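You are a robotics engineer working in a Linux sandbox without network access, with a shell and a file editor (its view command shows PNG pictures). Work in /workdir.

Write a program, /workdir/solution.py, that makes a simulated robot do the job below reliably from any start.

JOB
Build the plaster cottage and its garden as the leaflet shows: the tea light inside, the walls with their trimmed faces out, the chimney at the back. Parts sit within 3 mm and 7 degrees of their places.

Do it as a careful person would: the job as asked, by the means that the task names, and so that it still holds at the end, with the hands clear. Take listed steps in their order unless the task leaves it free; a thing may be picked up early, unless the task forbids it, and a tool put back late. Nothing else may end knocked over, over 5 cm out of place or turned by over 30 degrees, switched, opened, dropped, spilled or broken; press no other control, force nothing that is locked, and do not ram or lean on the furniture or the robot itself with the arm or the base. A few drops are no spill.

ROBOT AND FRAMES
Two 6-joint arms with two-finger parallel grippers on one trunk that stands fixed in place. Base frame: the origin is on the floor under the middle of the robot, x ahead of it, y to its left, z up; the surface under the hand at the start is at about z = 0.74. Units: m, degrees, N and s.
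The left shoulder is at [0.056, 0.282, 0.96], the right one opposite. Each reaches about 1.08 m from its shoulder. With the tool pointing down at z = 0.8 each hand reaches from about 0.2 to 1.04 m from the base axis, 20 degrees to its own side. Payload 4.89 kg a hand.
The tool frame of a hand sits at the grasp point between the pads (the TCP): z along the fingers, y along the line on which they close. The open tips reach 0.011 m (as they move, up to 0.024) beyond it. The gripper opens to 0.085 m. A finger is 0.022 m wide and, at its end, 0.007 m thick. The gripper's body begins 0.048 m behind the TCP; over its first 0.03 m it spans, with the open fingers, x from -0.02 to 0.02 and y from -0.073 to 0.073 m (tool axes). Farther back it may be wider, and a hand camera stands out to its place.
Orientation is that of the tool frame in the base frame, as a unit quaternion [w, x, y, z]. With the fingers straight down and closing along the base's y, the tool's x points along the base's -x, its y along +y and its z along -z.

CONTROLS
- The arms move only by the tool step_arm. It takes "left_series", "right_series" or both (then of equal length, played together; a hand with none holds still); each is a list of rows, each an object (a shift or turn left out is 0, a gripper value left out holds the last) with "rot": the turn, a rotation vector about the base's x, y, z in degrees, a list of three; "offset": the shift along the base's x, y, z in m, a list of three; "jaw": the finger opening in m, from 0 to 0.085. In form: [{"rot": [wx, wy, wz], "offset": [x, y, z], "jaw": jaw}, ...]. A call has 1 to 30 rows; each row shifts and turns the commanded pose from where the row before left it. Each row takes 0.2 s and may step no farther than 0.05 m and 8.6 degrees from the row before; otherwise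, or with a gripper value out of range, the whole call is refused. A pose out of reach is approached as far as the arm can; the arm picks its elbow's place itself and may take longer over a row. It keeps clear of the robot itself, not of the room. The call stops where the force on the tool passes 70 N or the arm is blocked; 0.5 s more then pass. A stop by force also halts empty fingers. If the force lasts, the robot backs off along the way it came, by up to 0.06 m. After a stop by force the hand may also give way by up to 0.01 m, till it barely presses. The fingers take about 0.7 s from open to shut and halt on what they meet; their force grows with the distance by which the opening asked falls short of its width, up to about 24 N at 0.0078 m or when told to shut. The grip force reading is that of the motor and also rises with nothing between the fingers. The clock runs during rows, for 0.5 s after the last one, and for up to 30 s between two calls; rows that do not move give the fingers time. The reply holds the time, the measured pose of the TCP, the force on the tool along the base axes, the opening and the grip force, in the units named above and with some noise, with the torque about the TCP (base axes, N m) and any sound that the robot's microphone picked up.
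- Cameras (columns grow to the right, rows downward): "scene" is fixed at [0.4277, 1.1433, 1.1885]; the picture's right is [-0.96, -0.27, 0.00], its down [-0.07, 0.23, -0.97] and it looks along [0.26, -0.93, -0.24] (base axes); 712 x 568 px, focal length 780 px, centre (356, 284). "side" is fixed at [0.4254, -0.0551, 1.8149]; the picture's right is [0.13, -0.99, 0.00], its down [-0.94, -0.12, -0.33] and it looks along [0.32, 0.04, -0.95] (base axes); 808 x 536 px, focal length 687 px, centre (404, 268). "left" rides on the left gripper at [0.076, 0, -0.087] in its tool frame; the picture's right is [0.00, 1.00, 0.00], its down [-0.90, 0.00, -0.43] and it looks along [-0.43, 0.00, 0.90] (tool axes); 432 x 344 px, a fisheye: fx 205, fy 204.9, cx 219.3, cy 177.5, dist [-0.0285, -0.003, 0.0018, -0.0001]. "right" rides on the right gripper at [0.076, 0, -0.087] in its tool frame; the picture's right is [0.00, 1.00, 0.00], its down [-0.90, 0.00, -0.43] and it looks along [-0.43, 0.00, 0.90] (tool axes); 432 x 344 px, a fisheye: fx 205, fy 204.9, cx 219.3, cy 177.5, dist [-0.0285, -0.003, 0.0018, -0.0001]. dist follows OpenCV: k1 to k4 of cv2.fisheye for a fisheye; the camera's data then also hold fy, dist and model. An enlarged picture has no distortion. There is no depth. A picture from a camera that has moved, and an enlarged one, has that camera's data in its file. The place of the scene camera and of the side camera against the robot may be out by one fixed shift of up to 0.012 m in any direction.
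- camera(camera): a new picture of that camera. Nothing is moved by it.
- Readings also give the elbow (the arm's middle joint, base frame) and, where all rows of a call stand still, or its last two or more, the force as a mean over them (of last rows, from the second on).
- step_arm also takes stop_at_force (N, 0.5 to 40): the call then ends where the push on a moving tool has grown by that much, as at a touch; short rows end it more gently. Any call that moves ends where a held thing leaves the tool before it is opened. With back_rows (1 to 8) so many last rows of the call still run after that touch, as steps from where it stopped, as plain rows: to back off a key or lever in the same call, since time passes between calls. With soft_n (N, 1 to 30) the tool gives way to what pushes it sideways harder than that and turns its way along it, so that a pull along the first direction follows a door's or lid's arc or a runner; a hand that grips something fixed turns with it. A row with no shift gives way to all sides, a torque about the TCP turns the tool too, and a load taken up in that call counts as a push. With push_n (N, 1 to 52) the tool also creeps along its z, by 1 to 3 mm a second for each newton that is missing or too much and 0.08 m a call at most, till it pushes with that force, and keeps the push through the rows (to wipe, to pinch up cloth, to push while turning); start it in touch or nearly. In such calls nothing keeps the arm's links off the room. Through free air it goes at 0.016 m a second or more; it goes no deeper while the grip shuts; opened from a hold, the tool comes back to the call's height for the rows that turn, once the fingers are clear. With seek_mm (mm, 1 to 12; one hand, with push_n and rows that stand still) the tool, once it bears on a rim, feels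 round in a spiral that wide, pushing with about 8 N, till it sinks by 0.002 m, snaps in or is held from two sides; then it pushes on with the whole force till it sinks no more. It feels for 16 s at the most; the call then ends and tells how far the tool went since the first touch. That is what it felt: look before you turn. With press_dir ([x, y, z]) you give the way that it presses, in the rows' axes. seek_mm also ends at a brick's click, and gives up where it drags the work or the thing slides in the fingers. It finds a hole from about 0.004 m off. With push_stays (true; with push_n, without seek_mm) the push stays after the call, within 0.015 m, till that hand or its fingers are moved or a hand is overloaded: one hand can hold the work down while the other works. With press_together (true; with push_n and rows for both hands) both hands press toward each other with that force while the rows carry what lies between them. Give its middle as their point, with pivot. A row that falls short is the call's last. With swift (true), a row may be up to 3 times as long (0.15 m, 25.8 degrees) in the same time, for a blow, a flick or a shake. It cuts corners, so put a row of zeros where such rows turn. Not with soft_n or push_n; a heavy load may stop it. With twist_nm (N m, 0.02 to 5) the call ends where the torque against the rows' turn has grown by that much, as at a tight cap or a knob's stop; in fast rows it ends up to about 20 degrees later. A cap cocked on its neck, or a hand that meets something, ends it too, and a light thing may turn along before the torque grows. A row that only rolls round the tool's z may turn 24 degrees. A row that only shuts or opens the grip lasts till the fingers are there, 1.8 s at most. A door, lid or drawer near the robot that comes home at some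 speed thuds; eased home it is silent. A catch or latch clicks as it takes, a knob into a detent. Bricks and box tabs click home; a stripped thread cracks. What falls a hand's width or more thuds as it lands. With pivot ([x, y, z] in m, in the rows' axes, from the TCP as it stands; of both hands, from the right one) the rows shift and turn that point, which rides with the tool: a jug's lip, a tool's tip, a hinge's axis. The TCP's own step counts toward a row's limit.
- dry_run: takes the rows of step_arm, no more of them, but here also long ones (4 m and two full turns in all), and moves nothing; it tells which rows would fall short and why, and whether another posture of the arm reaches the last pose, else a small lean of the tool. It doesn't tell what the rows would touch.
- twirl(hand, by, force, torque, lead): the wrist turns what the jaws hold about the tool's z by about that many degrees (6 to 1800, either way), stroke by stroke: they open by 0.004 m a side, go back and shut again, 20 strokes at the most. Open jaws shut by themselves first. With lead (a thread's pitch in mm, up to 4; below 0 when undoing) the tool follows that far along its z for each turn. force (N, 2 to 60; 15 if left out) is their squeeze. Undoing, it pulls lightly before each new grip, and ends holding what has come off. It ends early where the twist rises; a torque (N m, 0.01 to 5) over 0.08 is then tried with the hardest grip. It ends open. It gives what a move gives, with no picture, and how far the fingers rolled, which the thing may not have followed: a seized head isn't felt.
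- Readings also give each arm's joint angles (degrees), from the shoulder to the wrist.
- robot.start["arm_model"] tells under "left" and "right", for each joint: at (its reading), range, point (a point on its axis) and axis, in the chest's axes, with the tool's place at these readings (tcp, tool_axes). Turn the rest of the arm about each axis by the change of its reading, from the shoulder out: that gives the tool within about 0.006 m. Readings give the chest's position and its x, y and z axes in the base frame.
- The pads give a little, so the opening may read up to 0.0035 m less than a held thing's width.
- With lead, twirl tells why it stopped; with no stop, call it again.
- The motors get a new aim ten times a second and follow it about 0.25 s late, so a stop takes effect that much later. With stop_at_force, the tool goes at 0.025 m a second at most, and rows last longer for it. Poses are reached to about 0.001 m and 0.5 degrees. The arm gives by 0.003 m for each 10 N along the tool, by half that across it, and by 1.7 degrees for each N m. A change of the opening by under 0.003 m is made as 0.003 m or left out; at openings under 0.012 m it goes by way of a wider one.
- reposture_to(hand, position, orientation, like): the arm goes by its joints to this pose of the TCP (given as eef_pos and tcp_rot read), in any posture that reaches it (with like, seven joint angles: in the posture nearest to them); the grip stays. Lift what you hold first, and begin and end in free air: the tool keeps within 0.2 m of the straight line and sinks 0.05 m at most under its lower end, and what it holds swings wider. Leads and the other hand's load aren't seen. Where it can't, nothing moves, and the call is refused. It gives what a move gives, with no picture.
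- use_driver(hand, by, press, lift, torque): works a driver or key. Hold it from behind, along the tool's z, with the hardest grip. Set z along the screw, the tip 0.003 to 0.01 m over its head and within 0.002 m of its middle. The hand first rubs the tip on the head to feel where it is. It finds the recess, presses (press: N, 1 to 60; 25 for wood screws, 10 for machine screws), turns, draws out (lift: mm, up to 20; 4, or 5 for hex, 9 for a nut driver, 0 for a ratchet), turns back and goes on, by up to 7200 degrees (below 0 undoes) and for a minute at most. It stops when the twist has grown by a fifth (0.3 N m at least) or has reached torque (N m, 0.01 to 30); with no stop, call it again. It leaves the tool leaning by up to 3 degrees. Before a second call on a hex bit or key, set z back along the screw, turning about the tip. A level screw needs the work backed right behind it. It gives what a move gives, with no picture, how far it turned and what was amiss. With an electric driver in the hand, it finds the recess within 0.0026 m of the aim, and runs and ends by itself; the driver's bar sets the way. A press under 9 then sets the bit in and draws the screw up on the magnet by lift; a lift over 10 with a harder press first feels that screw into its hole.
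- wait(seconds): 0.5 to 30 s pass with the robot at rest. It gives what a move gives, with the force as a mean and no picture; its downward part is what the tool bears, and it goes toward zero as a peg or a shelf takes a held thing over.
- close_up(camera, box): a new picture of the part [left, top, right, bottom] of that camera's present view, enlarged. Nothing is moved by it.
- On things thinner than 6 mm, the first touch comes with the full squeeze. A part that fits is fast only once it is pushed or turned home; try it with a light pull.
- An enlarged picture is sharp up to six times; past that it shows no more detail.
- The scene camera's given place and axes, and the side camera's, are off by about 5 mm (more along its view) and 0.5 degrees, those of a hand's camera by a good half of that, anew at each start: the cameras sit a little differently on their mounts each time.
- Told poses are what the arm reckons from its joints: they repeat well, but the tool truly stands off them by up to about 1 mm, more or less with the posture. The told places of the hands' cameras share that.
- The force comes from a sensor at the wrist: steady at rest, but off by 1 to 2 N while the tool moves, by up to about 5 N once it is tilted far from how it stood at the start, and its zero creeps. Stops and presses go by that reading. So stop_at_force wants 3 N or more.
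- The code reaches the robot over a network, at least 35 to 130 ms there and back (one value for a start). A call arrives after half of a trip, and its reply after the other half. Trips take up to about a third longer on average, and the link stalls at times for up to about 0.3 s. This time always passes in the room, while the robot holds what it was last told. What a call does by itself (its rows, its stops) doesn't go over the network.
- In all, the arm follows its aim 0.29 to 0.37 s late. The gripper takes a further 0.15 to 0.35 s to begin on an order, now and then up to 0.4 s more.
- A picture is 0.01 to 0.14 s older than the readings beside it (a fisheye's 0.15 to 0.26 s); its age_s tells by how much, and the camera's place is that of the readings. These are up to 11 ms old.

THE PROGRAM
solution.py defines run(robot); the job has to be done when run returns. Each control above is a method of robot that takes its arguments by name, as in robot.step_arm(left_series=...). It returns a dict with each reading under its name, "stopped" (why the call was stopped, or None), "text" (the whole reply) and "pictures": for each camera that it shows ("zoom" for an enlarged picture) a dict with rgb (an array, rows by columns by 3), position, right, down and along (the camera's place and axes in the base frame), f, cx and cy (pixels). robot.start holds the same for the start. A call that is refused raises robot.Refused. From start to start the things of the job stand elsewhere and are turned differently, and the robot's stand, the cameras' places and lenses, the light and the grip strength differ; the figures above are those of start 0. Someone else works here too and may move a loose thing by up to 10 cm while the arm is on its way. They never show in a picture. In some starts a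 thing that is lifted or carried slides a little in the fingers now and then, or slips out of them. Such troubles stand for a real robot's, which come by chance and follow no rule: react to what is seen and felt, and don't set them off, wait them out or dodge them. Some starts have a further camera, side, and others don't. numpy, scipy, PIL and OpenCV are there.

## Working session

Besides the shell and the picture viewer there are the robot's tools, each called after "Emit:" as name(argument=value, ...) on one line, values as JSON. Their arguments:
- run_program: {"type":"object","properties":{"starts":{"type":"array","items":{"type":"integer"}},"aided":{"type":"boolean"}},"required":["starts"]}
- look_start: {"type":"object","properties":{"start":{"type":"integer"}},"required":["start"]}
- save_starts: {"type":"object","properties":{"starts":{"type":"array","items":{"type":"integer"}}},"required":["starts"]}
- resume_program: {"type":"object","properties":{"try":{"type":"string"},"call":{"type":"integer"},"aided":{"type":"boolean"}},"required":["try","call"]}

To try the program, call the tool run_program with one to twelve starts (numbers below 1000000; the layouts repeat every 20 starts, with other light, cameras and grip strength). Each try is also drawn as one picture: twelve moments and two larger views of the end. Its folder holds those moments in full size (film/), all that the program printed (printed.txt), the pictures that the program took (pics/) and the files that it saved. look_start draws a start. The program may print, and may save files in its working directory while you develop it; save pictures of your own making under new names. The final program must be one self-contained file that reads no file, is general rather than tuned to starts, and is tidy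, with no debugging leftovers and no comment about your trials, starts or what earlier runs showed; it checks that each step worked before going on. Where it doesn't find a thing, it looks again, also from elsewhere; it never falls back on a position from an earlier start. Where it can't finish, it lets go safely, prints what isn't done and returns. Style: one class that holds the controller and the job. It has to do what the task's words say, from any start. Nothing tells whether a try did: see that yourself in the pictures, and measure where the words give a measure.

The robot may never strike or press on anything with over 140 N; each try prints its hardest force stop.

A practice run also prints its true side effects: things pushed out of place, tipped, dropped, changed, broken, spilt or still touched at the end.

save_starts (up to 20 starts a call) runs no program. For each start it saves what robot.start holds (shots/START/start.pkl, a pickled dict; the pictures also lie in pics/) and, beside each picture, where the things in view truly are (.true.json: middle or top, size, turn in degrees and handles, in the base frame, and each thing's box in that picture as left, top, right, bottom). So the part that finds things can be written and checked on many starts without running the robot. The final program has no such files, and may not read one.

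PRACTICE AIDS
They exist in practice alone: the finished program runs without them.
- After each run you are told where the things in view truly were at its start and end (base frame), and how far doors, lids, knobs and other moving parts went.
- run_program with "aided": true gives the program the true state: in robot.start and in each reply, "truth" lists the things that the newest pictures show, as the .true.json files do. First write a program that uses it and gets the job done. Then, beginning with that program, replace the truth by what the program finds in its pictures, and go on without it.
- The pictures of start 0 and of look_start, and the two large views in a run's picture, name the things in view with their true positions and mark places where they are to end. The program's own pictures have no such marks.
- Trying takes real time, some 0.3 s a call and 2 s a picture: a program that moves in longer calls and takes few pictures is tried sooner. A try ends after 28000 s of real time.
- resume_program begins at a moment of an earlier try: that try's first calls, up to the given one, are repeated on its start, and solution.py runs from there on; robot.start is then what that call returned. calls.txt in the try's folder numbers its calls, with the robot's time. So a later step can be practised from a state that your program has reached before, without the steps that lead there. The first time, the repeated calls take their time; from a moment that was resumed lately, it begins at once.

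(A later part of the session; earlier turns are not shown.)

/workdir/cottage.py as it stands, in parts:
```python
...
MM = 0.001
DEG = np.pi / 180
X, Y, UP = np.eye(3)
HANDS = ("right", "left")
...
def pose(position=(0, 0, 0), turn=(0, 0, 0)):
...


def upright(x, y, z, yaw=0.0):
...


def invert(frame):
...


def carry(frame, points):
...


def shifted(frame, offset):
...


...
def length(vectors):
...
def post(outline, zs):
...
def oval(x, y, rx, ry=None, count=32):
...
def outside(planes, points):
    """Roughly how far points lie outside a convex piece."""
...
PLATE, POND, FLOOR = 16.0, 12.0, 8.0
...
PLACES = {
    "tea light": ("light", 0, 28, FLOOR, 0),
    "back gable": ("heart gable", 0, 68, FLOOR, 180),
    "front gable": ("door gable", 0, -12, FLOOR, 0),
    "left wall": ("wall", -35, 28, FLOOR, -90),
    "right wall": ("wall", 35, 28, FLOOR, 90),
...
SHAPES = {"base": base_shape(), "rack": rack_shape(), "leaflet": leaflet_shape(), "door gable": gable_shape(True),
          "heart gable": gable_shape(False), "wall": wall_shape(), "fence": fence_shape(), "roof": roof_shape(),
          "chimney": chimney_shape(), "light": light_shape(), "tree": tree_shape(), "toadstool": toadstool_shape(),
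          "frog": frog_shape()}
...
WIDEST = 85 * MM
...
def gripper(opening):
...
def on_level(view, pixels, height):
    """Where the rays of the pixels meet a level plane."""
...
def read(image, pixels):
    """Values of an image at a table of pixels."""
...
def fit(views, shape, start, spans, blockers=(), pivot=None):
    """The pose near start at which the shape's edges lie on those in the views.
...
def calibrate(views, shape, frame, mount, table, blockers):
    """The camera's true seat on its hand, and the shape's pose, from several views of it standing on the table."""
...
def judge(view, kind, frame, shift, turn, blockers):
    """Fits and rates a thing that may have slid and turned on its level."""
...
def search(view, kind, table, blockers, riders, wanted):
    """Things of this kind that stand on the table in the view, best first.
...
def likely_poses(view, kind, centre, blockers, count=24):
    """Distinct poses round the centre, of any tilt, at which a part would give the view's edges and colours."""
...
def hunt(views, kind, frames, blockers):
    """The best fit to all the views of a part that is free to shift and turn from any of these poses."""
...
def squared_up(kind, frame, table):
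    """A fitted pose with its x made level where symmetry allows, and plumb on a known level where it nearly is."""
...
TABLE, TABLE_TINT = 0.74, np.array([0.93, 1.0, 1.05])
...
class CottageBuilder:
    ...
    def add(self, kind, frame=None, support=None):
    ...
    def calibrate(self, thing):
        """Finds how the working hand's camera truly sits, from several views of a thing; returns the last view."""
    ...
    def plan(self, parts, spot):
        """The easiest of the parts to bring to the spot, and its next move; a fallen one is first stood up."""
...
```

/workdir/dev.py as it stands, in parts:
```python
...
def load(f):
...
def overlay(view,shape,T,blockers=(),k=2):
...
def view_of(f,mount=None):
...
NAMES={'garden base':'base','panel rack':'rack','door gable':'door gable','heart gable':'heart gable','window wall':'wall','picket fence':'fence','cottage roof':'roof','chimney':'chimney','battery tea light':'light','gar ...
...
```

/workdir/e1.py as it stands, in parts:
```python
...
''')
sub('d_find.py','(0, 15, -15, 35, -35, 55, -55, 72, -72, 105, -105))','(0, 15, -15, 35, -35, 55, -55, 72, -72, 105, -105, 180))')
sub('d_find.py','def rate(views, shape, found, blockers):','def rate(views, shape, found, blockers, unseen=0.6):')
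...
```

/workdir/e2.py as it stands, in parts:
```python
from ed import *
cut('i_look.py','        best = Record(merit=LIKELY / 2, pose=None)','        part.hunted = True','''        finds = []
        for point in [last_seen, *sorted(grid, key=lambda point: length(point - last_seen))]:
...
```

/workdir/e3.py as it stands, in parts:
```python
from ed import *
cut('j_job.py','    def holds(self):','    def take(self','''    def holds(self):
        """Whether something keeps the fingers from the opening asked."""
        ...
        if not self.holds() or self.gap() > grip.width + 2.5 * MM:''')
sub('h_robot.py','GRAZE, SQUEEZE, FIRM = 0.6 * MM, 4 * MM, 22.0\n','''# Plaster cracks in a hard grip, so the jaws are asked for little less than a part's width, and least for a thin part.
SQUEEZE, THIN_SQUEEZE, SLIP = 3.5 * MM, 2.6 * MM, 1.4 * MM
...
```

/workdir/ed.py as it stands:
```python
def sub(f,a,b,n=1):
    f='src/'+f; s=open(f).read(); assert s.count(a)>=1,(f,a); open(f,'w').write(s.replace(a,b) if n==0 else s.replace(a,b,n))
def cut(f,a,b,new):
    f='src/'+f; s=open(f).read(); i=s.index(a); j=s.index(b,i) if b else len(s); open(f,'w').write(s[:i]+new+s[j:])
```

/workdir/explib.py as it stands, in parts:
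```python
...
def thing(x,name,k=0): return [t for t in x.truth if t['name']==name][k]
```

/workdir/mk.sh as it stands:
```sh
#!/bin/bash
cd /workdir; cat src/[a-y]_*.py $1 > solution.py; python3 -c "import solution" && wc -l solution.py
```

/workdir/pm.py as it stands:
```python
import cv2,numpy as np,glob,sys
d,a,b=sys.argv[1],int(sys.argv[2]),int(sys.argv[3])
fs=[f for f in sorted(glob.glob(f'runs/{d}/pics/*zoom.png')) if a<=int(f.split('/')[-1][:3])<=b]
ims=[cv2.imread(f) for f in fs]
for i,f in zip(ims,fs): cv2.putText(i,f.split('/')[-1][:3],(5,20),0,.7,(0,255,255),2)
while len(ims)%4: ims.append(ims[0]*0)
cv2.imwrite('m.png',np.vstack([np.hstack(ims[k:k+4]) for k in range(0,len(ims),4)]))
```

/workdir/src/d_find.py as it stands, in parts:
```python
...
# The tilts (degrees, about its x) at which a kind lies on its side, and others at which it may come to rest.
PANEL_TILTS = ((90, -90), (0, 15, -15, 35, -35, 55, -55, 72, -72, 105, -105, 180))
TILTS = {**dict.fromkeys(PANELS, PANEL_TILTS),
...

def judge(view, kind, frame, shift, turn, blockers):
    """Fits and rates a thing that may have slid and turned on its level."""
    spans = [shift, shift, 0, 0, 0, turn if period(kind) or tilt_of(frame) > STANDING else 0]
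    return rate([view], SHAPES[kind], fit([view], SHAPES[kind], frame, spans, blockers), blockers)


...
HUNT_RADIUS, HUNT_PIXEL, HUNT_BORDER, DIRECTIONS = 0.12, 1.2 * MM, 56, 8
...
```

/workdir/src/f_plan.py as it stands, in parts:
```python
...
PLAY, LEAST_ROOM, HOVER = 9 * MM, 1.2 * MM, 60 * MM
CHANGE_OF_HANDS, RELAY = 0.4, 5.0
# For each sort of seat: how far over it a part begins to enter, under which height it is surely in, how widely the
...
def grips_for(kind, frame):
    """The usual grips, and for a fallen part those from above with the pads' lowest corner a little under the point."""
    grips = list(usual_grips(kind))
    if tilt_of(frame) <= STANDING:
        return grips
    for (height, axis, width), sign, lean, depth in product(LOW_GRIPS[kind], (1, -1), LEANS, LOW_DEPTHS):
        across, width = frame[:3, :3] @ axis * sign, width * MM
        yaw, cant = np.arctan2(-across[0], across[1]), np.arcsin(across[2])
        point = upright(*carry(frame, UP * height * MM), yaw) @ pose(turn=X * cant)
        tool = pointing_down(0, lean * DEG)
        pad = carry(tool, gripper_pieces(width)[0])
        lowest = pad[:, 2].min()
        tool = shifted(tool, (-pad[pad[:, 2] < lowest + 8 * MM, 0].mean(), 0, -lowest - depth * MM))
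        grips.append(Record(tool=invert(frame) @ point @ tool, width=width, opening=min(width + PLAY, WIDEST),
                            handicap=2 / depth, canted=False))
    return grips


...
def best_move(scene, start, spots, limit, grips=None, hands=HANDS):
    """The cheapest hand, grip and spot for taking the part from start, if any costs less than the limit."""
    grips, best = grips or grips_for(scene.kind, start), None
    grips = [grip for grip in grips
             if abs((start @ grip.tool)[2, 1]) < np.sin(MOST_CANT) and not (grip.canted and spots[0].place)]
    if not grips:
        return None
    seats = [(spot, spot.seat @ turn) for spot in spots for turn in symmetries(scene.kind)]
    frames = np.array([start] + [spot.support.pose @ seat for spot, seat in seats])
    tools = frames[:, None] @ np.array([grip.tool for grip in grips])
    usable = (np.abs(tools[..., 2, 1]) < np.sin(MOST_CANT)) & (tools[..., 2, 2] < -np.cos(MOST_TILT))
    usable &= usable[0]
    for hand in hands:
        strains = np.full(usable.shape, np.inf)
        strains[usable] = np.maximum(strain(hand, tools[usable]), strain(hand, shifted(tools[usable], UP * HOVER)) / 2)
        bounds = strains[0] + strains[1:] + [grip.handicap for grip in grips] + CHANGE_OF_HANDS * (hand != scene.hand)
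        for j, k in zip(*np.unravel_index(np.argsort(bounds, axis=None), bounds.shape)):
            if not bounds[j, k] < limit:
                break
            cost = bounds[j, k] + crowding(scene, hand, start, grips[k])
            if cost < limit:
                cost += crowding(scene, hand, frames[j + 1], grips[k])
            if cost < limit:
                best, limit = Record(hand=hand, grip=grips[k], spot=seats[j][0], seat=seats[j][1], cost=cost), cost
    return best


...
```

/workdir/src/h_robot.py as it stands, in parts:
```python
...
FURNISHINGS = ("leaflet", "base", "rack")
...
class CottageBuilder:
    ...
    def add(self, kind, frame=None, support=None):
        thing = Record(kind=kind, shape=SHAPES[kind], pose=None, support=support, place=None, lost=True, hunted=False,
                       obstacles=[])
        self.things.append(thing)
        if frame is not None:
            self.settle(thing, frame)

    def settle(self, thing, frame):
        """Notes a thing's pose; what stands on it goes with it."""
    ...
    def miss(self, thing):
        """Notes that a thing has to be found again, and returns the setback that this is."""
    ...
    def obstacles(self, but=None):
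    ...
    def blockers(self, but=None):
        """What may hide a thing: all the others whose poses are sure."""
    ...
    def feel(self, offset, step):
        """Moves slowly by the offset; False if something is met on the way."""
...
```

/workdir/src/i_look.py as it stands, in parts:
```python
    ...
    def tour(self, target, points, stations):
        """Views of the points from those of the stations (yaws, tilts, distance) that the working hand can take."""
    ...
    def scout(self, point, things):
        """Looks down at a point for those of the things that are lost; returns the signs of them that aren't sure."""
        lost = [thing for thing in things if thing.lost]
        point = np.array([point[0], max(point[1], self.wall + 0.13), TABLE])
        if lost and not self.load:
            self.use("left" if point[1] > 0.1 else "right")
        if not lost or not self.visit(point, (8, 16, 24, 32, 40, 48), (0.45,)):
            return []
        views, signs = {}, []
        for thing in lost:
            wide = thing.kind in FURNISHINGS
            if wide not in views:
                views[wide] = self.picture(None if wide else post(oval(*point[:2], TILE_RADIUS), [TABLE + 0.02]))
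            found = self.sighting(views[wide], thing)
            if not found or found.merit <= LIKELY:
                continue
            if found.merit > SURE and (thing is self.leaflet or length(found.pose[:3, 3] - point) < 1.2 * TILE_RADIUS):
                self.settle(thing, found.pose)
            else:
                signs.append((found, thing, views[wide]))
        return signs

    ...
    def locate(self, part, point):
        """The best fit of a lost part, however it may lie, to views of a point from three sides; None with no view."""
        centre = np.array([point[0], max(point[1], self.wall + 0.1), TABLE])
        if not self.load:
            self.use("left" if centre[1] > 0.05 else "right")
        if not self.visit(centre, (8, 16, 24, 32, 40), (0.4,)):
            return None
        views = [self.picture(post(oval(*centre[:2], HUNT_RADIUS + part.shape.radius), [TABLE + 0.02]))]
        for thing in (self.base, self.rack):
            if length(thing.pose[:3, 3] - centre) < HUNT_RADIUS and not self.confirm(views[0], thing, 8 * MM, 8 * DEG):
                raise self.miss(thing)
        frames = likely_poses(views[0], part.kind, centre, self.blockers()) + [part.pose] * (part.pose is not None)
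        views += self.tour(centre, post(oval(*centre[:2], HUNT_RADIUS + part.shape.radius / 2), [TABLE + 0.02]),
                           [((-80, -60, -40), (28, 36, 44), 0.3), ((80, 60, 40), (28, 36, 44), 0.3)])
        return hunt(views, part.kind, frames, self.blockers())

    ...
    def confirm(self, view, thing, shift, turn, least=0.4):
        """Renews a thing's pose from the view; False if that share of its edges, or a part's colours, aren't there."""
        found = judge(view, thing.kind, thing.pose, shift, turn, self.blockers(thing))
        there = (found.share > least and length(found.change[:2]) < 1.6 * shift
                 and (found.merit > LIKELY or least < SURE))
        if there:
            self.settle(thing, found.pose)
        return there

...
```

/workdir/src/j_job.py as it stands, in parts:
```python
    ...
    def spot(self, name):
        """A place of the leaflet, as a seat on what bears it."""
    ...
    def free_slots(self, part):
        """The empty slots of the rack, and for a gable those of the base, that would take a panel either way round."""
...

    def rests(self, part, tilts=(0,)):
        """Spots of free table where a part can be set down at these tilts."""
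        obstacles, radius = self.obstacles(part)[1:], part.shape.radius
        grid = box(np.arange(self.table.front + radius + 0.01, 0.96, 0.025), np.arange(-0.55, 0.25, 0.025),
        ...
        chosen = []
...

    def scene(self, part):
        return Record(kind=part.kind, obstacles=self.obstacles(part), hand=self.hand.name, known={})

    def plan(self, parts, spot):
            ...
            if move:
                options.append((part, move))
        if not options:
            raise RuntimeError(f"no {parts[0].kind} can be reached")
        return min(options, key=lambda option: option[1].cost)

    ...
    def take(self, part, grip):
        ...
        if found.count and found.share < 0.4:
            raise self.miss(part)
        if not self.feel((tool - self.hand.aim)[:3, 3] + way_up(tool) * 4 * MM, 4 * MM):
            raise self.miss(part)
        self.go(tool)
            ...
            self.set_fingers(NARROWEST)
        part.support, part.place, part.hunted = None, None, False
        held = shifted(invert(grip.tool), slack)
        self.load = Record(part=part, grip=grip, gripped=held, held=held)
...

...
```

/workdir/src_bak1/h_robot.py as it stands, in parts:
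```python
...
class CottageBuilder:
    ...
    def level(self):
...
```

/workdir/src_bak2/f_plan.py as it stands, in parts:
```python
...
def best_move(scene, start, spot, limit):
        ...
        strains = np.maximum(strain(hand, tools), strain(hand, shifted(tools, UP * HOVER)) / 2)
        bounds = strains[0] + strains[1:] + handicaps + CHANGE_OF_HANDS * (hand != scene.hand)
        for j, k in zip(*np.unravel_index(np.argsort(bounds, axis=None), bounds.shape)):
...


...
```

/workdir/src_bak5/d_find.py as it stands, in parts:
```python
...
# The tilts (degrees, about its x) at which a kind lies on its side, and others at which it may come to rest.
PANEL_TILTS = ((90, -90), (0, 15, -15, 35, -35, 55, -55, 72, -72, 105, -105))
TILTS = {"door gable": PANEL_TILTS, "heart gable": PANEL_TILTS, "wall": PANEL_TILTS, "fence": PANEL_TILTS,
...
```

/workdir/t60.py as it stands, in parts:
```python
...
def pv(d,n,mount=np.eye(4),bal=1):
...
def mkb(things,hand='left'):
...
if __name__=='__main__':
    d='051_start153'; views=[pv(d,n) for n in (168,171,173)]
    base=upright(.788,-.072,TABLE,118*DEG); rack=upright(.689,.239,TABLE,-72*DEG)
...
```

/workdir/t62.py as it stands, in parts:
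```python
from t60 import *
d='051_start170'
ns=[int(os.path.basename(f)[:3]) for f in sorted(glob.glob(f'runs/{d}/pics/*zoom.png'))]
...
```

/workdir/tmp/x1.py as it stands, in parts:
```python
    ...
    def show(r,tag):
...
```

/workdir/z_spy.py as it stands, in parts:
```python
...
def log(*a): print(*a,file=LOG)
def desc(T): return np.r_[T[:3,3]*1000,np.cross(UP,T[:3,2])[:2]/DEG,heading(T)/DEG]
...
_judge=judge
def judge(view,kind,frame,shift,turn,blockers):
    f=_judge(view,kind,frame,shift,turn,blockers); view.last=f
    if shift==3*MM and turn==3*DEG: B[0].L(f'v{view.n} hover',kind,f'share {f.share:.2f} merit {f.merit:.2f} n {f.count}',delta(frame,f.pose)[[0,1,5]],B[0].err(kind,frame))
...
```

View /workdir/m.png

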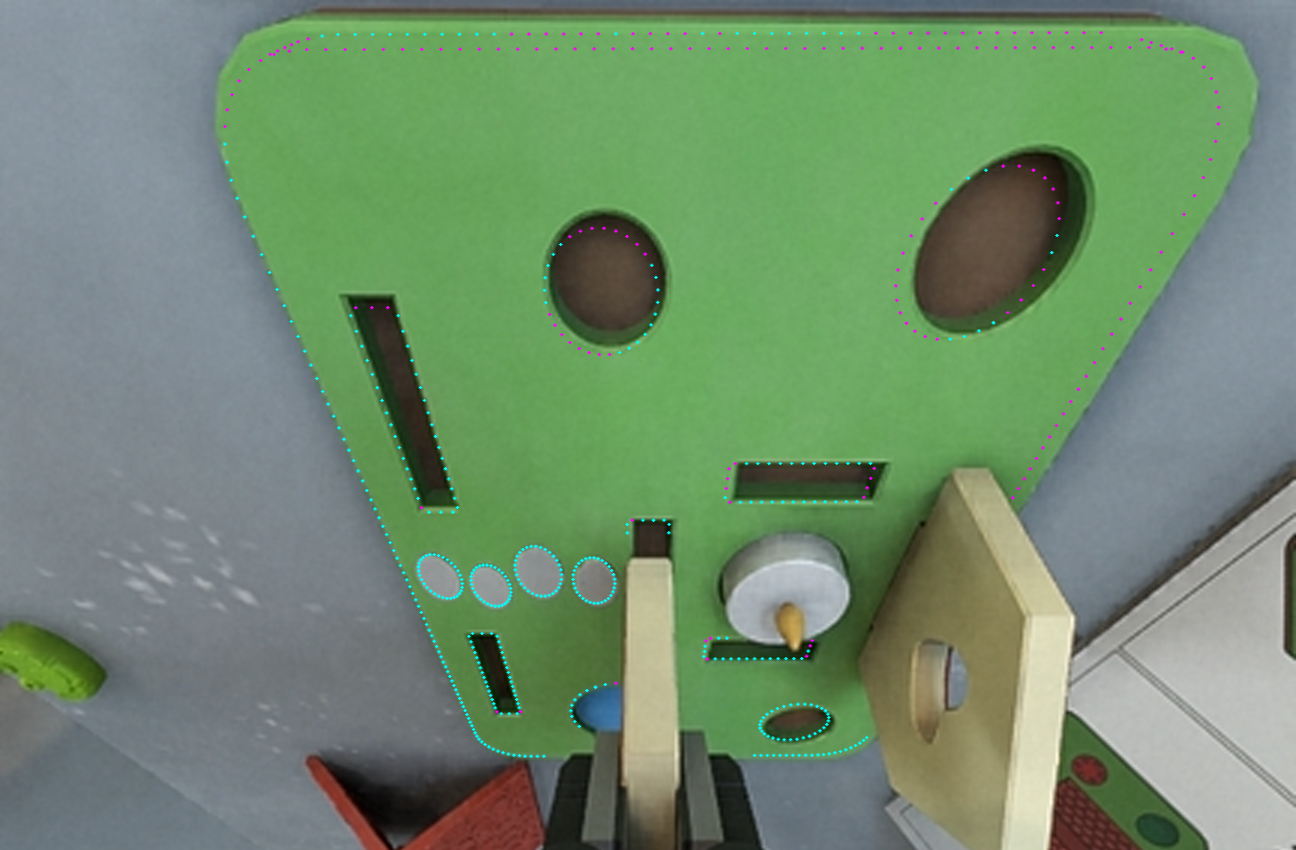

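```bash
cd /workdir && cat > t65.py <<'EOF'
from dev import *
from multiprocessing import Pool
def one(f):
    p=pickle.load(open(f,'rb'))
    if not p['held'] or not p['truth']: return None
    t=[t for t in p['truth'] if t['name']=='garden base']
    B=[T for k,T,pl in p['things'] if k=='base']
    if not t or not B: return None
    B=B[0]; t=t[0]
    if length(p['tool'][:2,3]-B[:2,3])>.13: return None
    v=view_of(f); bl=[(T,SHAPES[k].solid,(12 if k=='leaflet' else 1.5)*MM) for k,T,pl in p['things'] if k!='base']
    out=[]
    for z in (0,4*MM):
        g=fit([v],SHAPES['base'],B,[3*MM,3*MM,z,0,0,1.2*DEG],bl)
        out+= [*(g.pose[:3,3]-[*t['centre'][:2],TABLE])*1000,g.share]
    return (f,p['hand'],p['held'][0],np.degrees(np.arccos(-p['tool'][2,2])),p['tool'][2,3],p['tool'][:3,:3],np.array(out))
if __name__=='__main__':
    fs=sorted(sum([glob.glob(f'runs/{r}_*/v*.pkl') for r in sys.argv[1:]],[]))
    R=[r for r in Pool(2).map(one,fs,8) if r]; pickle.dump(R,open('tmp/t65.pkl','wb'))
    for d in sorted({r[0][:-9] for r in R}):
        for h in HANDS:
            s=np.array([r[6] for r in R if r[0][:-9]==d and r[1]==h and r[4]<.88])
            if len(s): print(d[5:],h[0],len(s),'lock rms %.2f sh %.2f | free rms %.2f sh %.2f z %.1f sd %.1f'%(np.sqrt((s[:,:2]**2).sum(1).mean()),s[:,3].mean(),np.sqrt((s[:,4:6]**2).sum(1).mean()),s[:,7].mean(),s[:,6].mean(),s[:,6].std()))
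    s=np.array([r[6] for r in R if r[4]<.88]); print(len(s),np.sqrt((s[:,:2]**2).sum(1).mean()),np.sqrt((s[:,4:6]**2).sum(1).mean()))
EOF
time python3 t65.py 040 052
```

```text
040_start40 r 6 lock rms 1.14 sh 0.86 | free rms 1.04 sh 0.92 z 1.5 sd 0.6
040_start40 l 4 lock rms 1.19 sh 0.97 | free rms 1.23 sh 0.97 z 0.2 sd 0.2
040_start41 r 10 lock rms 0.69 sh 0.96 | free rms 0.59 sh 0.97 z -0.8 sd 0.6
040_start43 r 11 lock rms 1.27 sh 0.98 | free rms 1.27 sh 0.98 z 0.1 sd 0.5
040_start45 r 13 lock rms 1.41 sh 0.97 | free rms 1.57 sh 0.98 z -0.0 sd 0.6
040_start46 r 4 lock rms 1.74 sh 0.95 | free rms 1.50 sh 0.96 z -0.5 sd 0.5
040_start46 l 6 lock rms 0.69 sh 0.93 | free rms 0.96 sh 0.95 z 1.0 sd 0.5
040_start47 r 5 lock rms 0.72 sh 0.98 | free rms 0.65 sh 0.98 z 0.1 sd 0.5
040_start47 l 5 lock rms 1.29 sh 0.97 | free rms 0.78 sh 0.97 z 1.2 sd 0.3
040_start49 r 6 lock rms 0.31 sh 0.95 | free rms 0.42 sh 0.95 z 0.5 sd 0.5
040_start49 l 3 lock rms 1.07 sh 0.96 | free rms 1.03 sh 0.96 z -0.3 sd 0.5
040_start50 r 9 lock rms 1.48 sh 0.95 | free rms 1.62 sh 0.95 z 0.6 sd 0.6
040_start50 l 1 lock rms 2.52 sh 0.95 | free rms 2.40 sh 0.95 z 0.7 sd 0.0
040_start52 r 10 lock rms 1.08 sh 0.91 | free rms 1.08 sh 0.92 z 0.3 sd 0.6
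040_start52 l 2 lock rms 1.27 sh 0.98 | free rms 1.20 sh 0.99 z -1.1 sd 0.4
040_start54 r 9 lock rms 1.05 sh 0.90 | free rms 1.16 sh 0.95 z 1.2 sd 1.0
040_start56 r 11 lock rms 1.06 sh 0.96 | free rms 1.06 sh 0.96 z -0.1 sd 0.6
040_start56 l 1 lock rms 0.35 sh 0.99 | free rms 0.31 sh 1.00 z 0.2 sd 0.0
040_start59 r 8 lock rms 0.44 sh 0.95 | free rms 0.39 sh 0.95 z 0.4 sd 0.5
040_start59 l 1 lock rms 1.50 sh 0.89 | free rms 1.03 sh 0.99 z -2.0 sd 0.0
052_start153 r 9 lock rms 1.39 sh 0.93 | free rms 1.40 sh 0.94 z 0.7 sd 0.8
052_start153 l 3 lock rms 0.67 sh 0.98 | free rms 0.70 sh 0.99 z -0.7 sd 0.6
052_start170 r 9 lock rms 0.48 sh 0.97 | free rms 0.57 sh 0.97 z 0.2 sd 0.5
052_start170 l 9 lock rms 2.24 sh 0.75 | free rms 0.94 sh 0.97 z 3.2 sd 0.2
155 1.2053800917329442 1.107755240544485
real	0m51.380s
user	1m38.452s
sys	0m1.181s
```

```bash
cd /workdir && cat > t66.py <<'EOF'
from dev import *
from multiprocessing import Pool
import re
def one(job):
    f,sup,kind=job
    v=view_of(f); p=v.p
    tr=lambda k,T:min([np.array(t['centre']) for t in p['truth'] if NAMES.get(t['name'])==k] or [np.full(3,np.nan)],key=lambda c:length(c-carry(T,SHAPES[k].middle)))
    B=[T for k,T,pl in p['things'] if k==sup][0]
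    aim=on_level(v,v.size/2,.78)
    P=min([T for k,T,pl in p['things'] if k==kind],key=lambda T:length((carry(T,SHAPES[kind].middle)-on_level(v,v.size/2,carry(T,SHAPES[kind].middle)[2]))))
    bl=lambda but:[(T,SHAPES[k].solid,(12 if k=='leaflet' else 1.5)*MM) for k,T,pl in p['things'] if T is not but]
    out=[]
    for z in (0,4*MM):
        g=fit([v],SHAPES[sup],B,[8*MM,8*MM,z,0,0,3*DEG],bl(B)); dz=g.change[2]; B2=shifted(g.pose,-UP*dz); v.camera=shifted(v.camera,-UP*dz)
        h=judge(v,kind,B2@invert(B)@P,2.5*MM,4*DEG,bl(P))
        eb=(carry(B2,SHAPES[sup].middle)-tr(sup,B))[:2]*1000; ep=(carry(h.pose,SHAPES[kind].middle)-tr(kind,P))[:2]*1000
        out+=[*eb,*ep,g.share,h.share,dz*1000]
    return f,sup,kind,np.array(out)
if __name__=='__main__':
    jobs=[]
    for lf in sorted(sum([glob.glob(f'runs/{r}_*/log.txt') for r in sys.argv[1:]],[])):
        L=[re.search(r'v(\d+) confirm (.*?) +(FAIL )?merit',l) for l in open(lf)]; L=[m for m in L if m]
        jobs+=[(lf[:-7]+'v%03d.pkl'%int(a[1]),a[2],b[2]) for a,b in zip(L,L[1:]) if a[1]==b[1] and a[2] in('base','rack') and b[2] not in ('base','rack') and not b[3]]
    R=Pool(2).map(one,jobs[::2],8); pickle.dump(R,open('tmp/t66.pkl','wb'))
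    rms=lambda a:np.sqrt(np.nanmean((a**2).sum(1)))
    for key in sorted({(r[1],r[2]) for r in R})+[None]:
        s=np.array([r[3] for r in R if key in(None,(r[1],r[2]))])
        print(key,len(s),*['| base %.2f part %.2f rel %.2f sh %.2f %.2f dz %.1f'%(rms(s[:,o:o+2]),rms(s[:,o+2:o+4]),rms(s[:,o:o+2]-s[:,o+2:o+4]),s[:,o+4].mean(),s[:,o+5].mean(),s[:,o+6].std()) for o in (0,7)])
EOF
time python3 t66.py 040 052
```

```text
('base', 'door gable') 13 | base 1.03 part 1.24 rel 0.95 sh 0.95 0.89 dz 0.0 | base 0.83 part 1.02 rel 0.97 sh 0.96 0.89 dz 1.2
('base', 'fence') 28 | base 1.13 part 1.03 rel 0.73 sh 0.98 0.73 dz 0.0 | base 1.02 part 0.82 rel 0.69 sh 0.98 0.72 dz 0.8
('base', 'frog') 15 | base 1.08 part 0.92 rel 0.76 sh 0.96 0.98 dz 0.0 | base 1.03 part 0.95 rel 0.74 sh 0.97 0.98 dz 1.0
('base', 'heart gable') 15 | base 1.30 part 1.18 rel 0.67 sh 0.96 0.93 dz 0.0 | base 1.22 part 1.05 rel 0.58 sh 0.96 0.93 dz 0.7
('base', 'light') 7 | base 0.95 part 1.09 rel 0.56 sh 0.97 0.89 dz 0.0 | base 0.80 part 0.82 rel 0.52 sh 0.98 0.89 dz 1.1
('base', 'roof') 17 | base 1.18 part 1.41 rel 0.92 sh 0.92 0.83 dz 0.0 | base 1.14 part 1.30 rel 0.90 sh 0.92 0.83 dz 0.5
('base', 'toadstool') 14 | base 1.29 part 1.46 rel 1.04 sh 0.97 0.98 dz 0.0 | base 1.30 part 1.39 rel 1.03 sh 0.98 0.97 dz 0.8
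('base', 'tree') 28 | base 1.12 part 1.21 rel 0.75 sh 0.97 0.94 dz 0.0 | base 1.08 part 1.15 rel 0.75 sh 0.98 0.95 dz 0.7
('base', 'wall') 27 | base 1.02 part 1.20 rel 0.95 sh 0.94 0.93 dz 0.0 | base 0.91 part 1.02 rel 0.76 sh 0.96 0.92 dz 0.9
('rack', 'door gable') 8 | base 1.27 part 1.32 rel 1.03 sh 0.98 0.94 dz 0.0 | base 1.30 part 1.27 rel 0.91 sh 0.99 0.94 dz 0.8
('rack', 'fence') 14 | base 1.09 part 1.11 rel 0.70 sh 0.97 0.69 dz 0.0 | base 0.85 part 0.97 rel 0.68 sh 0.98 0.69 dz 0.7
('rack', 'heart gable') 7 | base 1.45 part 1.28 rel 1.33 sh 0.90 0.95 dz 0.0 | base 1.33 part 1.16 rel 1.02 sh 0.92 0.95 dz 1.2
('rack', 'wall') 17 | base 1.20 part 0.99 rel 1.02 sh 0.97 0.92 dz 0.0 | base 1.13 part 1.00 rel 0.96 sh 0.98 0.92 dz 0.9
None 210 | base 1.15 part 1.18 rel 0.87 sh 0.96 0.88 dz 0.0 | base 1.07 part 1.07 rel 0.81 sh 0.97 0.88 dz 0.9
real	0m47.415s
user	1m31.971s
sys	0m0.604s
```

```bash
cd /workdir && rm -rf src_bak7 && cp -r src src_bak7 && sed -n 1,200p src/a_geom.py | grep -n "def \|^class\|import" ; grep -n "def outside" -A6 src/a_geom.py; grep -n "def make_solid" -A10 src/a_geom.py; grep -n "def way_up" -A6 src/a_geom.py
```

```text
7:from functools import lru_cache
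8:from itertools import permutations, product, takewhile
9:from types import SimpleNamespace as Record
11:import cv2
12:import numpy as np
13:from numpy.lib.stride_tricks import sliding_window_view
14:from scipy.spatial import ConvexHull
15:from scipy.spatial.transform import Rotation
25:def pose(position=(0, 0, 0), turn=(0, 0, 0)):
32:def upright(x, y, z, yaw=0.0):
36:def invert(frame):
40:def carry(frame, points):
44:def shifted(frame, offset):
48:def turn_between(first, second):
53:def blend(first, second, share):
59:def heading(frame):
63:def tilt_of(frame):
67:def way_up(tool):
72:def wrap(angle, period=2 * np.pi):
76:def length(vectors):
80:def unit(vectors):
84:def pointing_down(yaw=0.0, lean=0.0):
91:def box(xs, ys, zs):
95:def slab(outline, ys):
99:def post(outline, zs):
103:def oval(x, y, rx, ry=None, count=32):
108:def oblong(x, y, half_x, half_y, corner=0.0):
116:def lathe(profile):
120:def ring_edges(points, normal):
125:def hull_planes(points):
130:def outside(planes, points):
135:def hull_edges(points):
147:def sample_edges(edges, spacing):
157:def sample_faces(points, count):
167:def spots(points, normal):
171:def make_solid(pieces):
178:def make_shape(pieces, spacing, colours=(), painted=(), drawn=(), bulk=(), rounded=False):
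186:    def on_the_surface(rows, index):
130:def outside(planes, points):
131-    """Roughly how far points lie outside a convex piece."""
132-    return (points @ planes[:, :3].T + planes[:, 3]).max(axis=-1)
133-
134-
135-def hull_edges(points):
136-    hull = ConvexHull(points)
171:def make_solid(pieces):
172-    """The faces of convex pieces, with a ball round each."""
173-    centres = np.array([(piece.min(axis=0) + piece.max(axis=0)) / 2 for piece in pieces])
174-    return Record(planes=[hull_planes(piece) for piece in pieces], centres=centres,
175-                  radii=np.array([length(piece - centre).max() for piece, centre in zip(pieces, centres)]))
176-
177-
178-def make_shape(pieces, spacing, colours=(), painted=(), drawn=(), bulk=(), rounded=False):
179-    """A model of convex pieces.
180-
181-    colours names the colour of the first pieces, painted adds (colour, spots) and drawn further edges;
67:def way_up(tool):
68-    """The steepest way that leaves what lies between the pads untouched."""
69-    return unit(UP - tool[:3, 1] * tool[2, 1])
70-
71-
72-def wrap(angle, period=2 * np.pi):
73-    return (angle + period / 2) % period - period / 2
```

```bash
cd /workdir && python3 - <<'EOF'
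from ed import sub
sub('d_find.py','''def judge(view, kind, frame, shift, turn, blockers):
    """Fits and rates a thing that may have slid and turned on its level."""
    spans = [shift, shift, 0, 0, 0,''','''def judge(view, kind, frame, shift, turn, blockers, rise=0.0):
    """Fits and rates a thing that may have slid and turned on its level, and may seem off that level by the rise."""
    spans = [shift, shift, rise, 0, 0,''')
sub('d_find.py','72, -72, 105, -105, 180))','72, -72, 105, -105))')
sub('i_look.py','''        """Renews a thing's pose from the view; False if that share of its edges, or a part's colours, aren't there."""
        found = judge(view, thing.kind, thing.pose, shift, turn, self.blockers(thing))
''','''        """Renews a thing's pose from the view; False if that share of its edges, or a part's colours, aren't there.

        The base and the rack stand on the table, so they also show the camera's true height.
        """
        rise = 4 * MM * (thing.kind in FURNISHINGS)
        found = judge(view, thing.kind, thing.pose, shift, turn, self.blockers(thing), rise)
''')
sub('i_look.py','''            self.settle(thing, found.pose)
        return there
''','''            view.camera = shifted(view.camera, -UP * found.change[2])
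            self.settle(thing, shifted(found.pose, -UP * found.change[2]))
        return there
''')
sub('i_look.py','''        views += self.tour(centre, post(oval(*centre[:2], HUNT_RADIUS + part.shape.radius / 2)''','''        frames += [shifted(seat, UP * 5 * MM) for seat in self.seats(part) if length(seat[:3, 3] - centre) < HUNT_RADIUS]
        views += self.tour(centre, post(oval(*centre[:2], HUNT_RADIUS + part.shape.radius / 2)''')
sub('j_job.py','''    def rests(self, part, tilts=(0,)):''','''    def seats(self, part):
        """The poses of all the seats that a part could have fallen into, or got stuck in."""
        places = [self.base.pose @ upright(x * MM, y * MM, z * MM, yaw * DEG)
                  for kind, x, y, z, yaw in PLACES.values() if kind == part.kind]
        return places + [spot.support.pose @ spot.seat for spot in self.free_slots(part)]

    def rests(self, part, tilts=(0,)):''')
sub('j_job.py','''        return Record(kind=part.kind, obstacles=self.obstacles(part), hand=self.hand.name, known={})''',
'''        return Record(kind=part.kind, obstacles=self.obstacles(part), hand=self.hand.name, failed=part.failed, known={})''')
sub('j_job.py','''                options.append((part, move))
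''','''                options.append((part, move))
            elif part.hunted:
                self.miss(part)
''')
sub('j_job.py','''            raise self.miss(part)
        if not self.feel((tool''','''            raise self.miss(part)
        part.failed.append(grip)
        if not self.feel((tool''')
sub('j_job.py','''        part.support, part.place, part.hunted = None, None, False
''','''        part.support, part.place, part.hunted, part.failed = None, None, False, []
''')
sub('h_robot.py','''                       obstacles=[])''','''                       failed=[], obstacles=[])''')
sub('f_plan.py','''        grips.append(Record(tool=invert(frame) @ point @ tool, width=width, opening=min(width + PLAY, WIDEST),
                            handicap=2 / depth, canted=False))
''','''        tool, opening = invert(frame) @ point @ tool, min(width + PLAY, WIDEST)
        skin = carry(tool, gripper(opening).skin)
        if all(outside(planes, skin).min() > LEAST_ROOM for planes in SHAPES[kind].solid.planes):
            grips.append(Record(tool=tool, width=width, opening=opening, handicap=2 / depth, canted=False))
''')
sub('f_plan.py','''    usable &= usable[0]
''','''    usable &= usable[0]
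    handicaps = [grip.handicap + FAILED_BEFORE * sum(np.allclose(grip.tool, other.tool, atol=0.25) for other in scene.failed)
                 for grip in grips]
''')
sub('f_plan.py','''strains[1:] + [grip.handicap for grip in grips] + CHANGE''','''strains[1:] + handicaps + CHANGE''')
sub('f_plan.py','''CHANGE_OF_HANDS, RELAY = 0.4, 5.0''','''CHANGE_OF_HANDS, FAILED_BEFORE, RELAY = 0.4, 1.5, 5.0''')
s=open('z_spy.py').read()
s=s.replace("def judge(view,kind,frame,shift,turn,blockers):\n    f=_judge(view,kind,frame,shift,turn,blockers)","def judge(view,kind,frame,shift,turn,blockers,rise=0.):\n    f=_judge(view,kind,frame,shift,turn,blockers,rise)")
open('z_spy.py','w').write(s)
EOF
./mk.sh; awk 'length>120{print FILENAME": "FNR}' src/*.py; ls runs/041_start150/pics | grep zoom.png | tail -14 | tr '\n' ' '; cat runs/041_start150/printed.txt
```

```text
1931 solution.py
src/f_plan.py: 111
src/i_look.py: 151
267_zoom.png 269_zoom.png 273_zoom.png 275_zoom.png 277_zoom.png 280_zoom.png 282_zoom.png 285_zoom.png 288_zoom.png 290_zoom.png 292_zoom.png 294_zoom.png 297_zoom.png 299_zoom.png left wall: the wall isn't where it was
left wall: no wall can be reached
left wall: no wall can be reached
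left wall: no wall can be reached
left wall: no wall can be reached
left wall: no wall can be reached
left wall: no wall can be reached
Not done: left wall, right wall, roof, chimney, left tree, right tree, frog, toadstool, left fence, right fence
```

```bash
cd /workdir && python3 - <<'EOF'
from ed import sub
sub('f_plan.py','''    handicaps = [grip.handicap + FAILED_BEFORE * sum(np.allclose(grip.tool, other.tool, atol=0.25) for other in scene.failed)
                 for grip in grips]
''','''    failures = [sum(np.allclose(grip.tool, other.tool, atol=0.25) for other in scene.failed) for grip in grips]
    handicaps = FAILED_BEFORE * np.array(failures) + [grip.handicap for grip in grips]
''')
sub('i_look.py','''        frames += [shifted(seat, UP * 5 * MM) for seat in self.seats(part) if length(seat[:3, 3] - centre) < HUNT_RADIUS]
''','''        frames += [shifted(seat, UP * 5 * MM) for seat in self.seats(part)
                   if length(seat[:2, 3] - centre[:2]) < HUNT_RADIUS]
''')
EOF
./mk.sh; python3 pm.py 041_start150 267 299; python3 -c "
import cv2; m=cv2.imread('m.png'); print(m.shape); s=1200/m.shape[1]; cv2.imwrite('m.png',cv2.resize(m,None,fx=s,fy=s,interpolation=cv2.INTER_AREA))"
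```

```text
1932 solution.py
(1728, 1728, 3)
```

View /workdir/m.png

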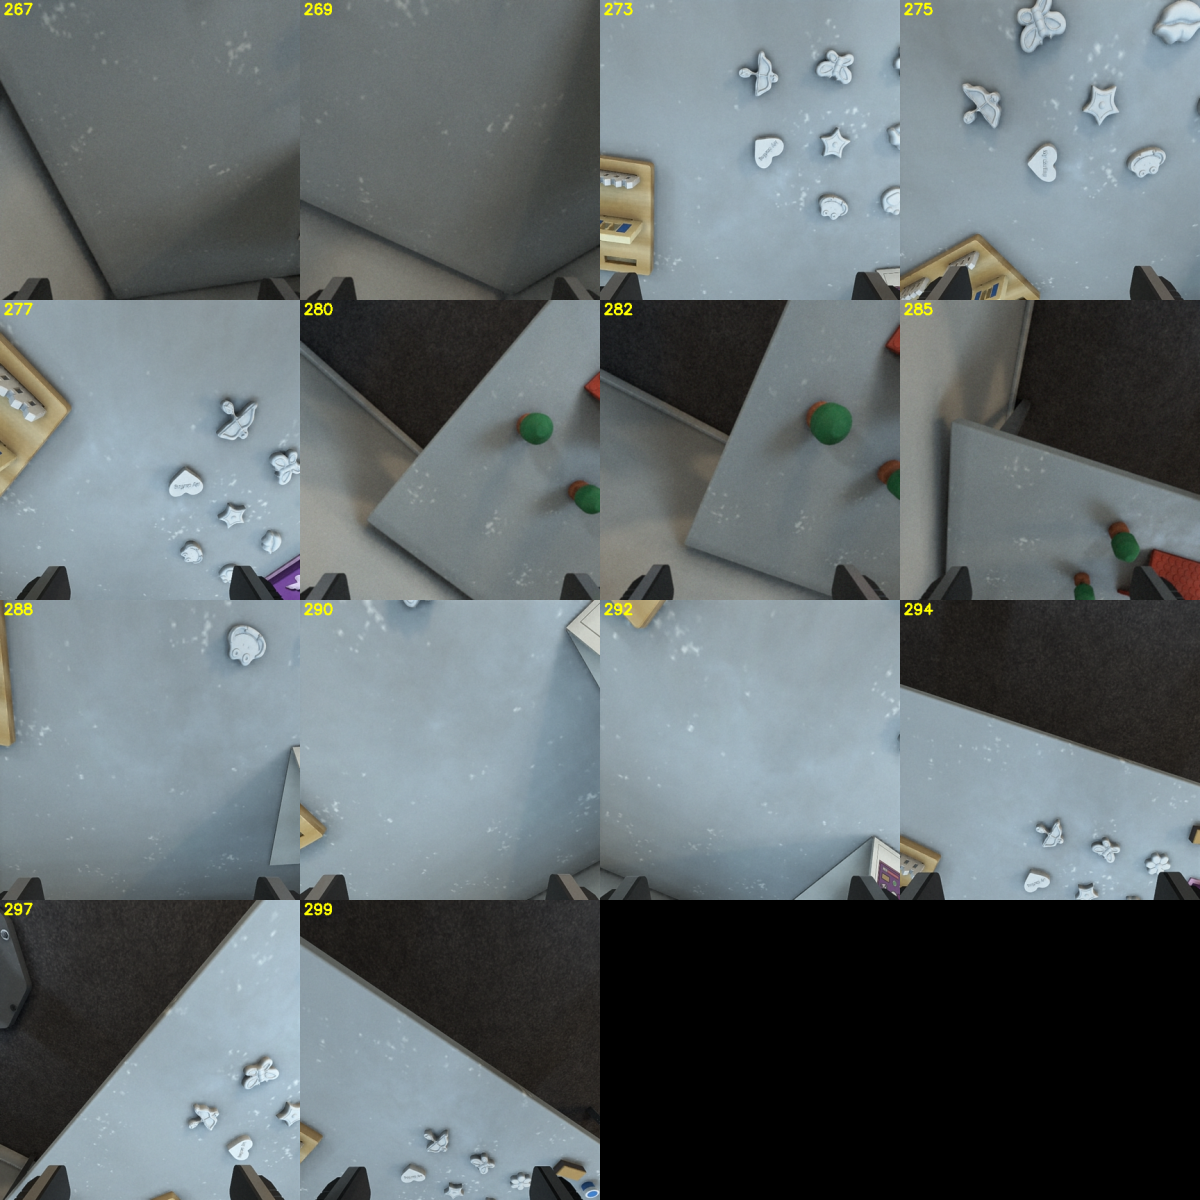

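```bash
cd /workdir && ls runs/041_start150/pics | grep zoom.png | sed 's/_zoom.png//' | tr '\n' ' '; python3 pm.py 041_start150 150 200; python3 -c "
import cv2; m=cv2.imread('m.png'); print(m.shape); s=1200/m.shape[1]; cv2.imwrite('m.png',cv2.resize(m,None,fx=s,fy=s,interpolation=cv2.INTER_AREA))"
```

```text
014 017 019 022 024 027 029 031 034 036 039 043 045 048 050 054 056 064 066 082 085 087 096 098 105 109 111 119 121 130 134 136 143 145 156 165 167 172 174 176 179 181 183 185 188 190 192 194 197 199 201 203 206 208 210 212 214 217 219 221 223 226 228 230 233 236 238 240 242 244 248 250 252 255 257 260 263 265 267 269 273 275 277 280 282 285 288 290 292 294 297 299 (1728, 1728, 3)
```

View /workdir/m.png

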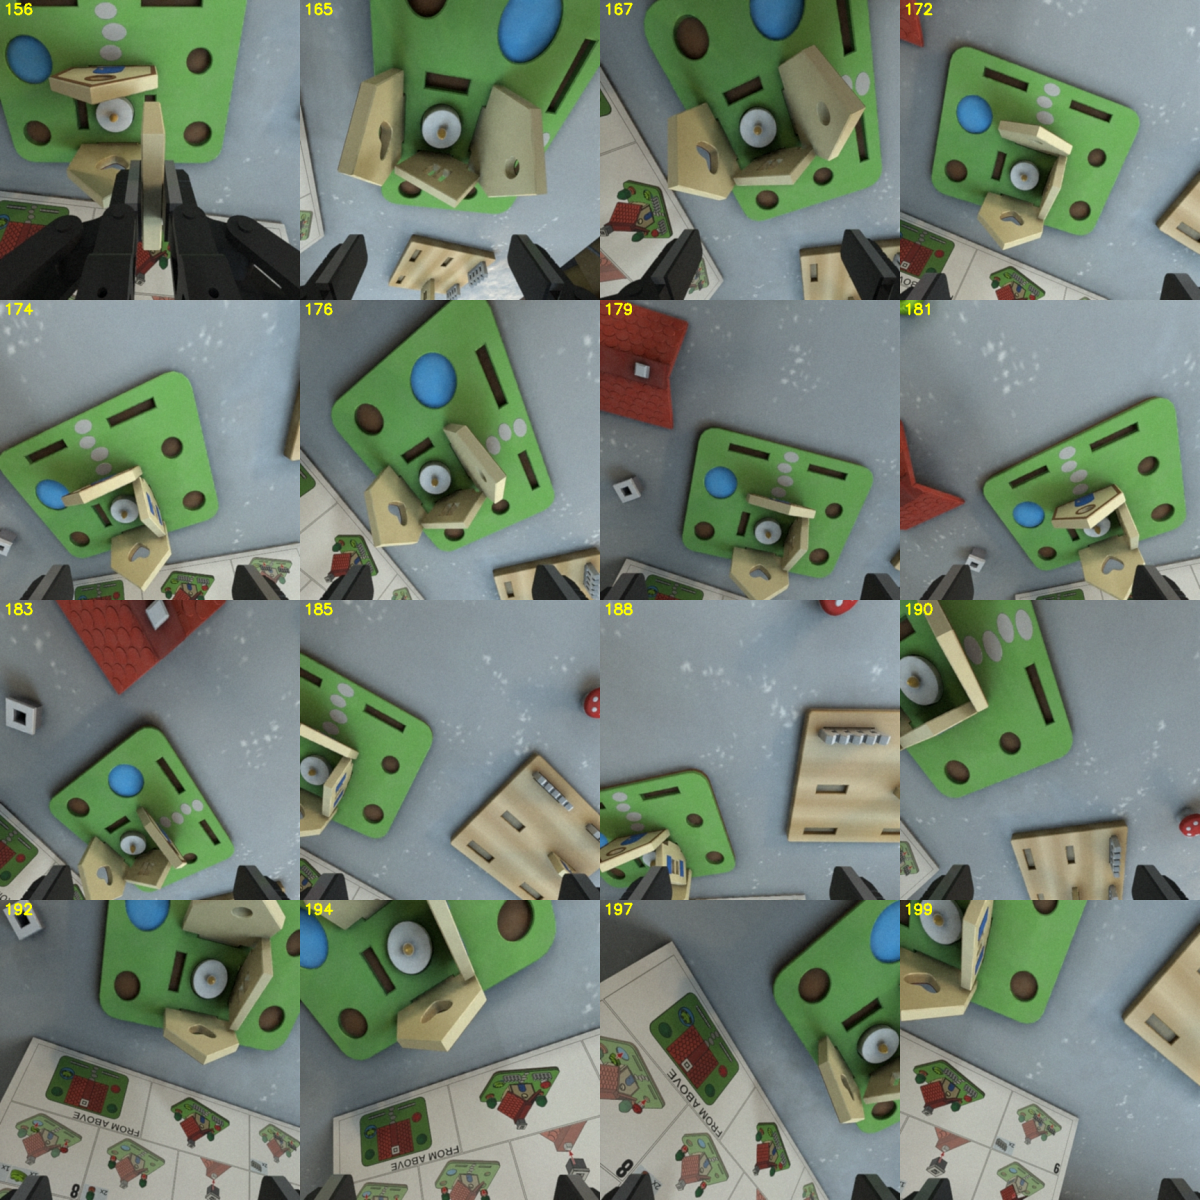

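```bash
cd /workdir && cat > t67.py <<'EOF'
from t60 import *
from multiprocessing import Pool
def case(c):
    if c==150:
        d='041_start150'; ns=(172,174,176); kind='wall'; base=upright(.834,-.211,TABLE,-90*DEG); pl=list(PLACES)[:3]; at='left wall'
    if c==170:
        d='051_start170'; ns=(192,194,197); kind='door gable'; base=upright(.833,-.214,TABLE,-90*DEG); pl=list(PLACES)[:2]; at='front gable'
    if c==153:
        d='051_start153'; ns=(168,171,173); kind='wall'; base=upright(.788,-.072,TABLE,118*DEG); pl=[]; at=None
    views=[pv(d,n) for n in ns]; rack=upright(.689,.239,TABLE,-72*DEG) if c==153 else upright(.824,.108,TABLE,-104*DEG)
    if c==153: mount,rack=calibrate(views,SHAPES['rack'],rack,np.eye(4),TABLE,[])
    else: mount,base=calibrate(views,SHAPES['base'],base,np.eye(4),TABLE,[])
    for v in views: v.camera=v.told@mount
    b=mkb([('base',base),('rack',rack)],'right'); b.table.front=.55
    for n in pl:
        s=b.spot(n); b.add(PLACES[n][0],base@s.seat,b.base); b.things[-1].place=n
    sl=lambda x,y:rack@upright(x*MM,y*MM,FLOOR*MM)
    for k,x,y in (('fence',56,-65),('fence',-56,-65),('wall',-56,0)): b.add(k,sl(x,y),b.rack)
    seat=base@b.spot(at).seat if at else sl(56,0)
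    b.add(kind); part=b.things[-1]; c0=np.array([*seat[:2,3],TABLE]); out=[]
    def rep(name,fr):
        t=time.time(); r=hunt(views,kind,fr,b.blockers()); out.append(f'{c} {name} n {len(fr)} {time.time()-t:.1f}s merit {r.merit:.2f} share {r.share:.2f} whole {r.whole:.2f} {desc(invert(seat)@r.pose)}'); return r
    rep('likely',likely_poses(views[0],kind,c0,b.blockers()))
    m=SHAPES[kind].middle
    best=[]
    for s in (0,12,-12,28,-28):
        best.append(rep(f'slant {s}',[seat@pose(m+UP*max(4,.5*abs(s))*MM,(0,s*DEG,0))@pose(-m)]))
    r=max(best,key=lambda r:r.merit); b.settle(part,squared_up(kind,r.pose,TABLE))
    try:
        p,mv=b.plan([part],b.spot(at or 'right wall')); out.append(f'plan {mv.hand} {mv.cost:.1f} {mv.spot.place} {desc(mv.grip.tool)} {mv.grip.width}')
    except RuntimeError as e: out.append(str(e))
    return out,[overlay(v,SHAPES[kind],r.pose,b.blockers(part)) for v in views]
if __name__=='__main__':
    R=Pool(2).map(case,(150,170,153))
    for o,_ in R: print('\n'.join(o))
    show(sum([i for _,i in R[:2]],[]),3,w=450)
EOF
python3 t67.py
```

```text
150 likely n 24 9.0s merit 0.16 share 0.47 whole 0.55 [10.17 -3.11 -5.35  0.8   0.18 -4.9 ]
150 slant 0 n 1 0.3s merit 0.14 share 0.42 whole 0.64 [0.25 1.97 5.51 4.95 0.33 4.43]
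150 slant 12 n 1 0.3s merit 0.13 share 0.41 whole 0.67 [-4.66  4.66  9.32  7.94 10.18  5.94]
150 slant -12 n 1 0.4s merit 0.22 share 0.56 whole 0.60 [  7.46   0.2    7.39   0.64 -16.07  -1.5 ]
150 slant 28 n 1 0.4s merit 0.07 share 0.38 whole 0.78 [-10.52  -1.53  21.21  -2.15  23.03  -2.63]
150 slant -28 n 1 0.4s merit 0.38 share 0.66 whole 0.64 [ 14.05  -0.61  11.81  -0.52 -27.05  -1.04]
plan right 1.9 None [ 19.72  -0.    58.89  -0.   -15.79  -0.  ] 0.01
170 likely n 24 11.0s merit 0.84 share 0.93 whole 0.83 [ 7.59  0.05  5.3   0.48 -7.71 -0.5 ]
170 slant 0 n 1 0.5s merit 0.84 share 0.93 whole 0.82 [ 7.54  0.13  4.81  0.38 -7.73 -0.49]
170 slant 12 n 1 0.5s merit 0.49 share 0.71 whole 0.76 [ 0.91  2.01  1.16  1.49 -0.29  0.84]
170 slant -12 n 1 0.6s merit 0.84 share 0.93 whole 0.85 [ 7.8  -0.    5.95  0.64 -7.94 -0.48]
170 slant 28 n 1 0.5s merit 0.06 share 0.33 whole 0.91 [-20.53  -2.83  14.38  -1.19  24.01   6.64]
170 slant -28 n 1 0.6s merit 0.39 share 0.63 whole 0.94 [ 16.49  -2.36  13.21  -0.87 -18.85  -2.3 ]
plan right 0.6 front gable [  0.     0.09  49.15   0.7   -0.   -90.  ] 0.08
153 likely n 24 4.7s merit 0.76 share 0.91 whole 0.84 [ 8.35  0.62  6.21  0.46 -9.16  0.55]
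153 slant 0 n 1 0.2s merit 0.76 share 0.91 whole 0.84 [ 8.11  0.67  5.87  0.41 -8.94  0.55]
153 slant 12 n 1 0.2s merit 0.23 share 0.55 whole 0.97 [-2.49 -0.13 10.23  0.46  4.43  2.31]
153 slant -12 n 1 0.2s merit 0.77 share 0.92 whole 0.87 [ 8.54  0.46  6.75  0.46 -9.67  0.35]
153 slant 28 n 1 0.2s merit 0.09 share 0.40 whole 0.96 [-11.45   1.33  15.59   1.55  23.71   3.87]
153 slant -28 n 1 0.2s merit 0.14 share 0.47 whole 0.94 [ 13.52  -0.71  15.99   0.35 -26.77  -2.64]
plan right 0.8 right wall [ 1.18 -0.   56.14 -0.   -4.99 -0.  ] 0.01
```

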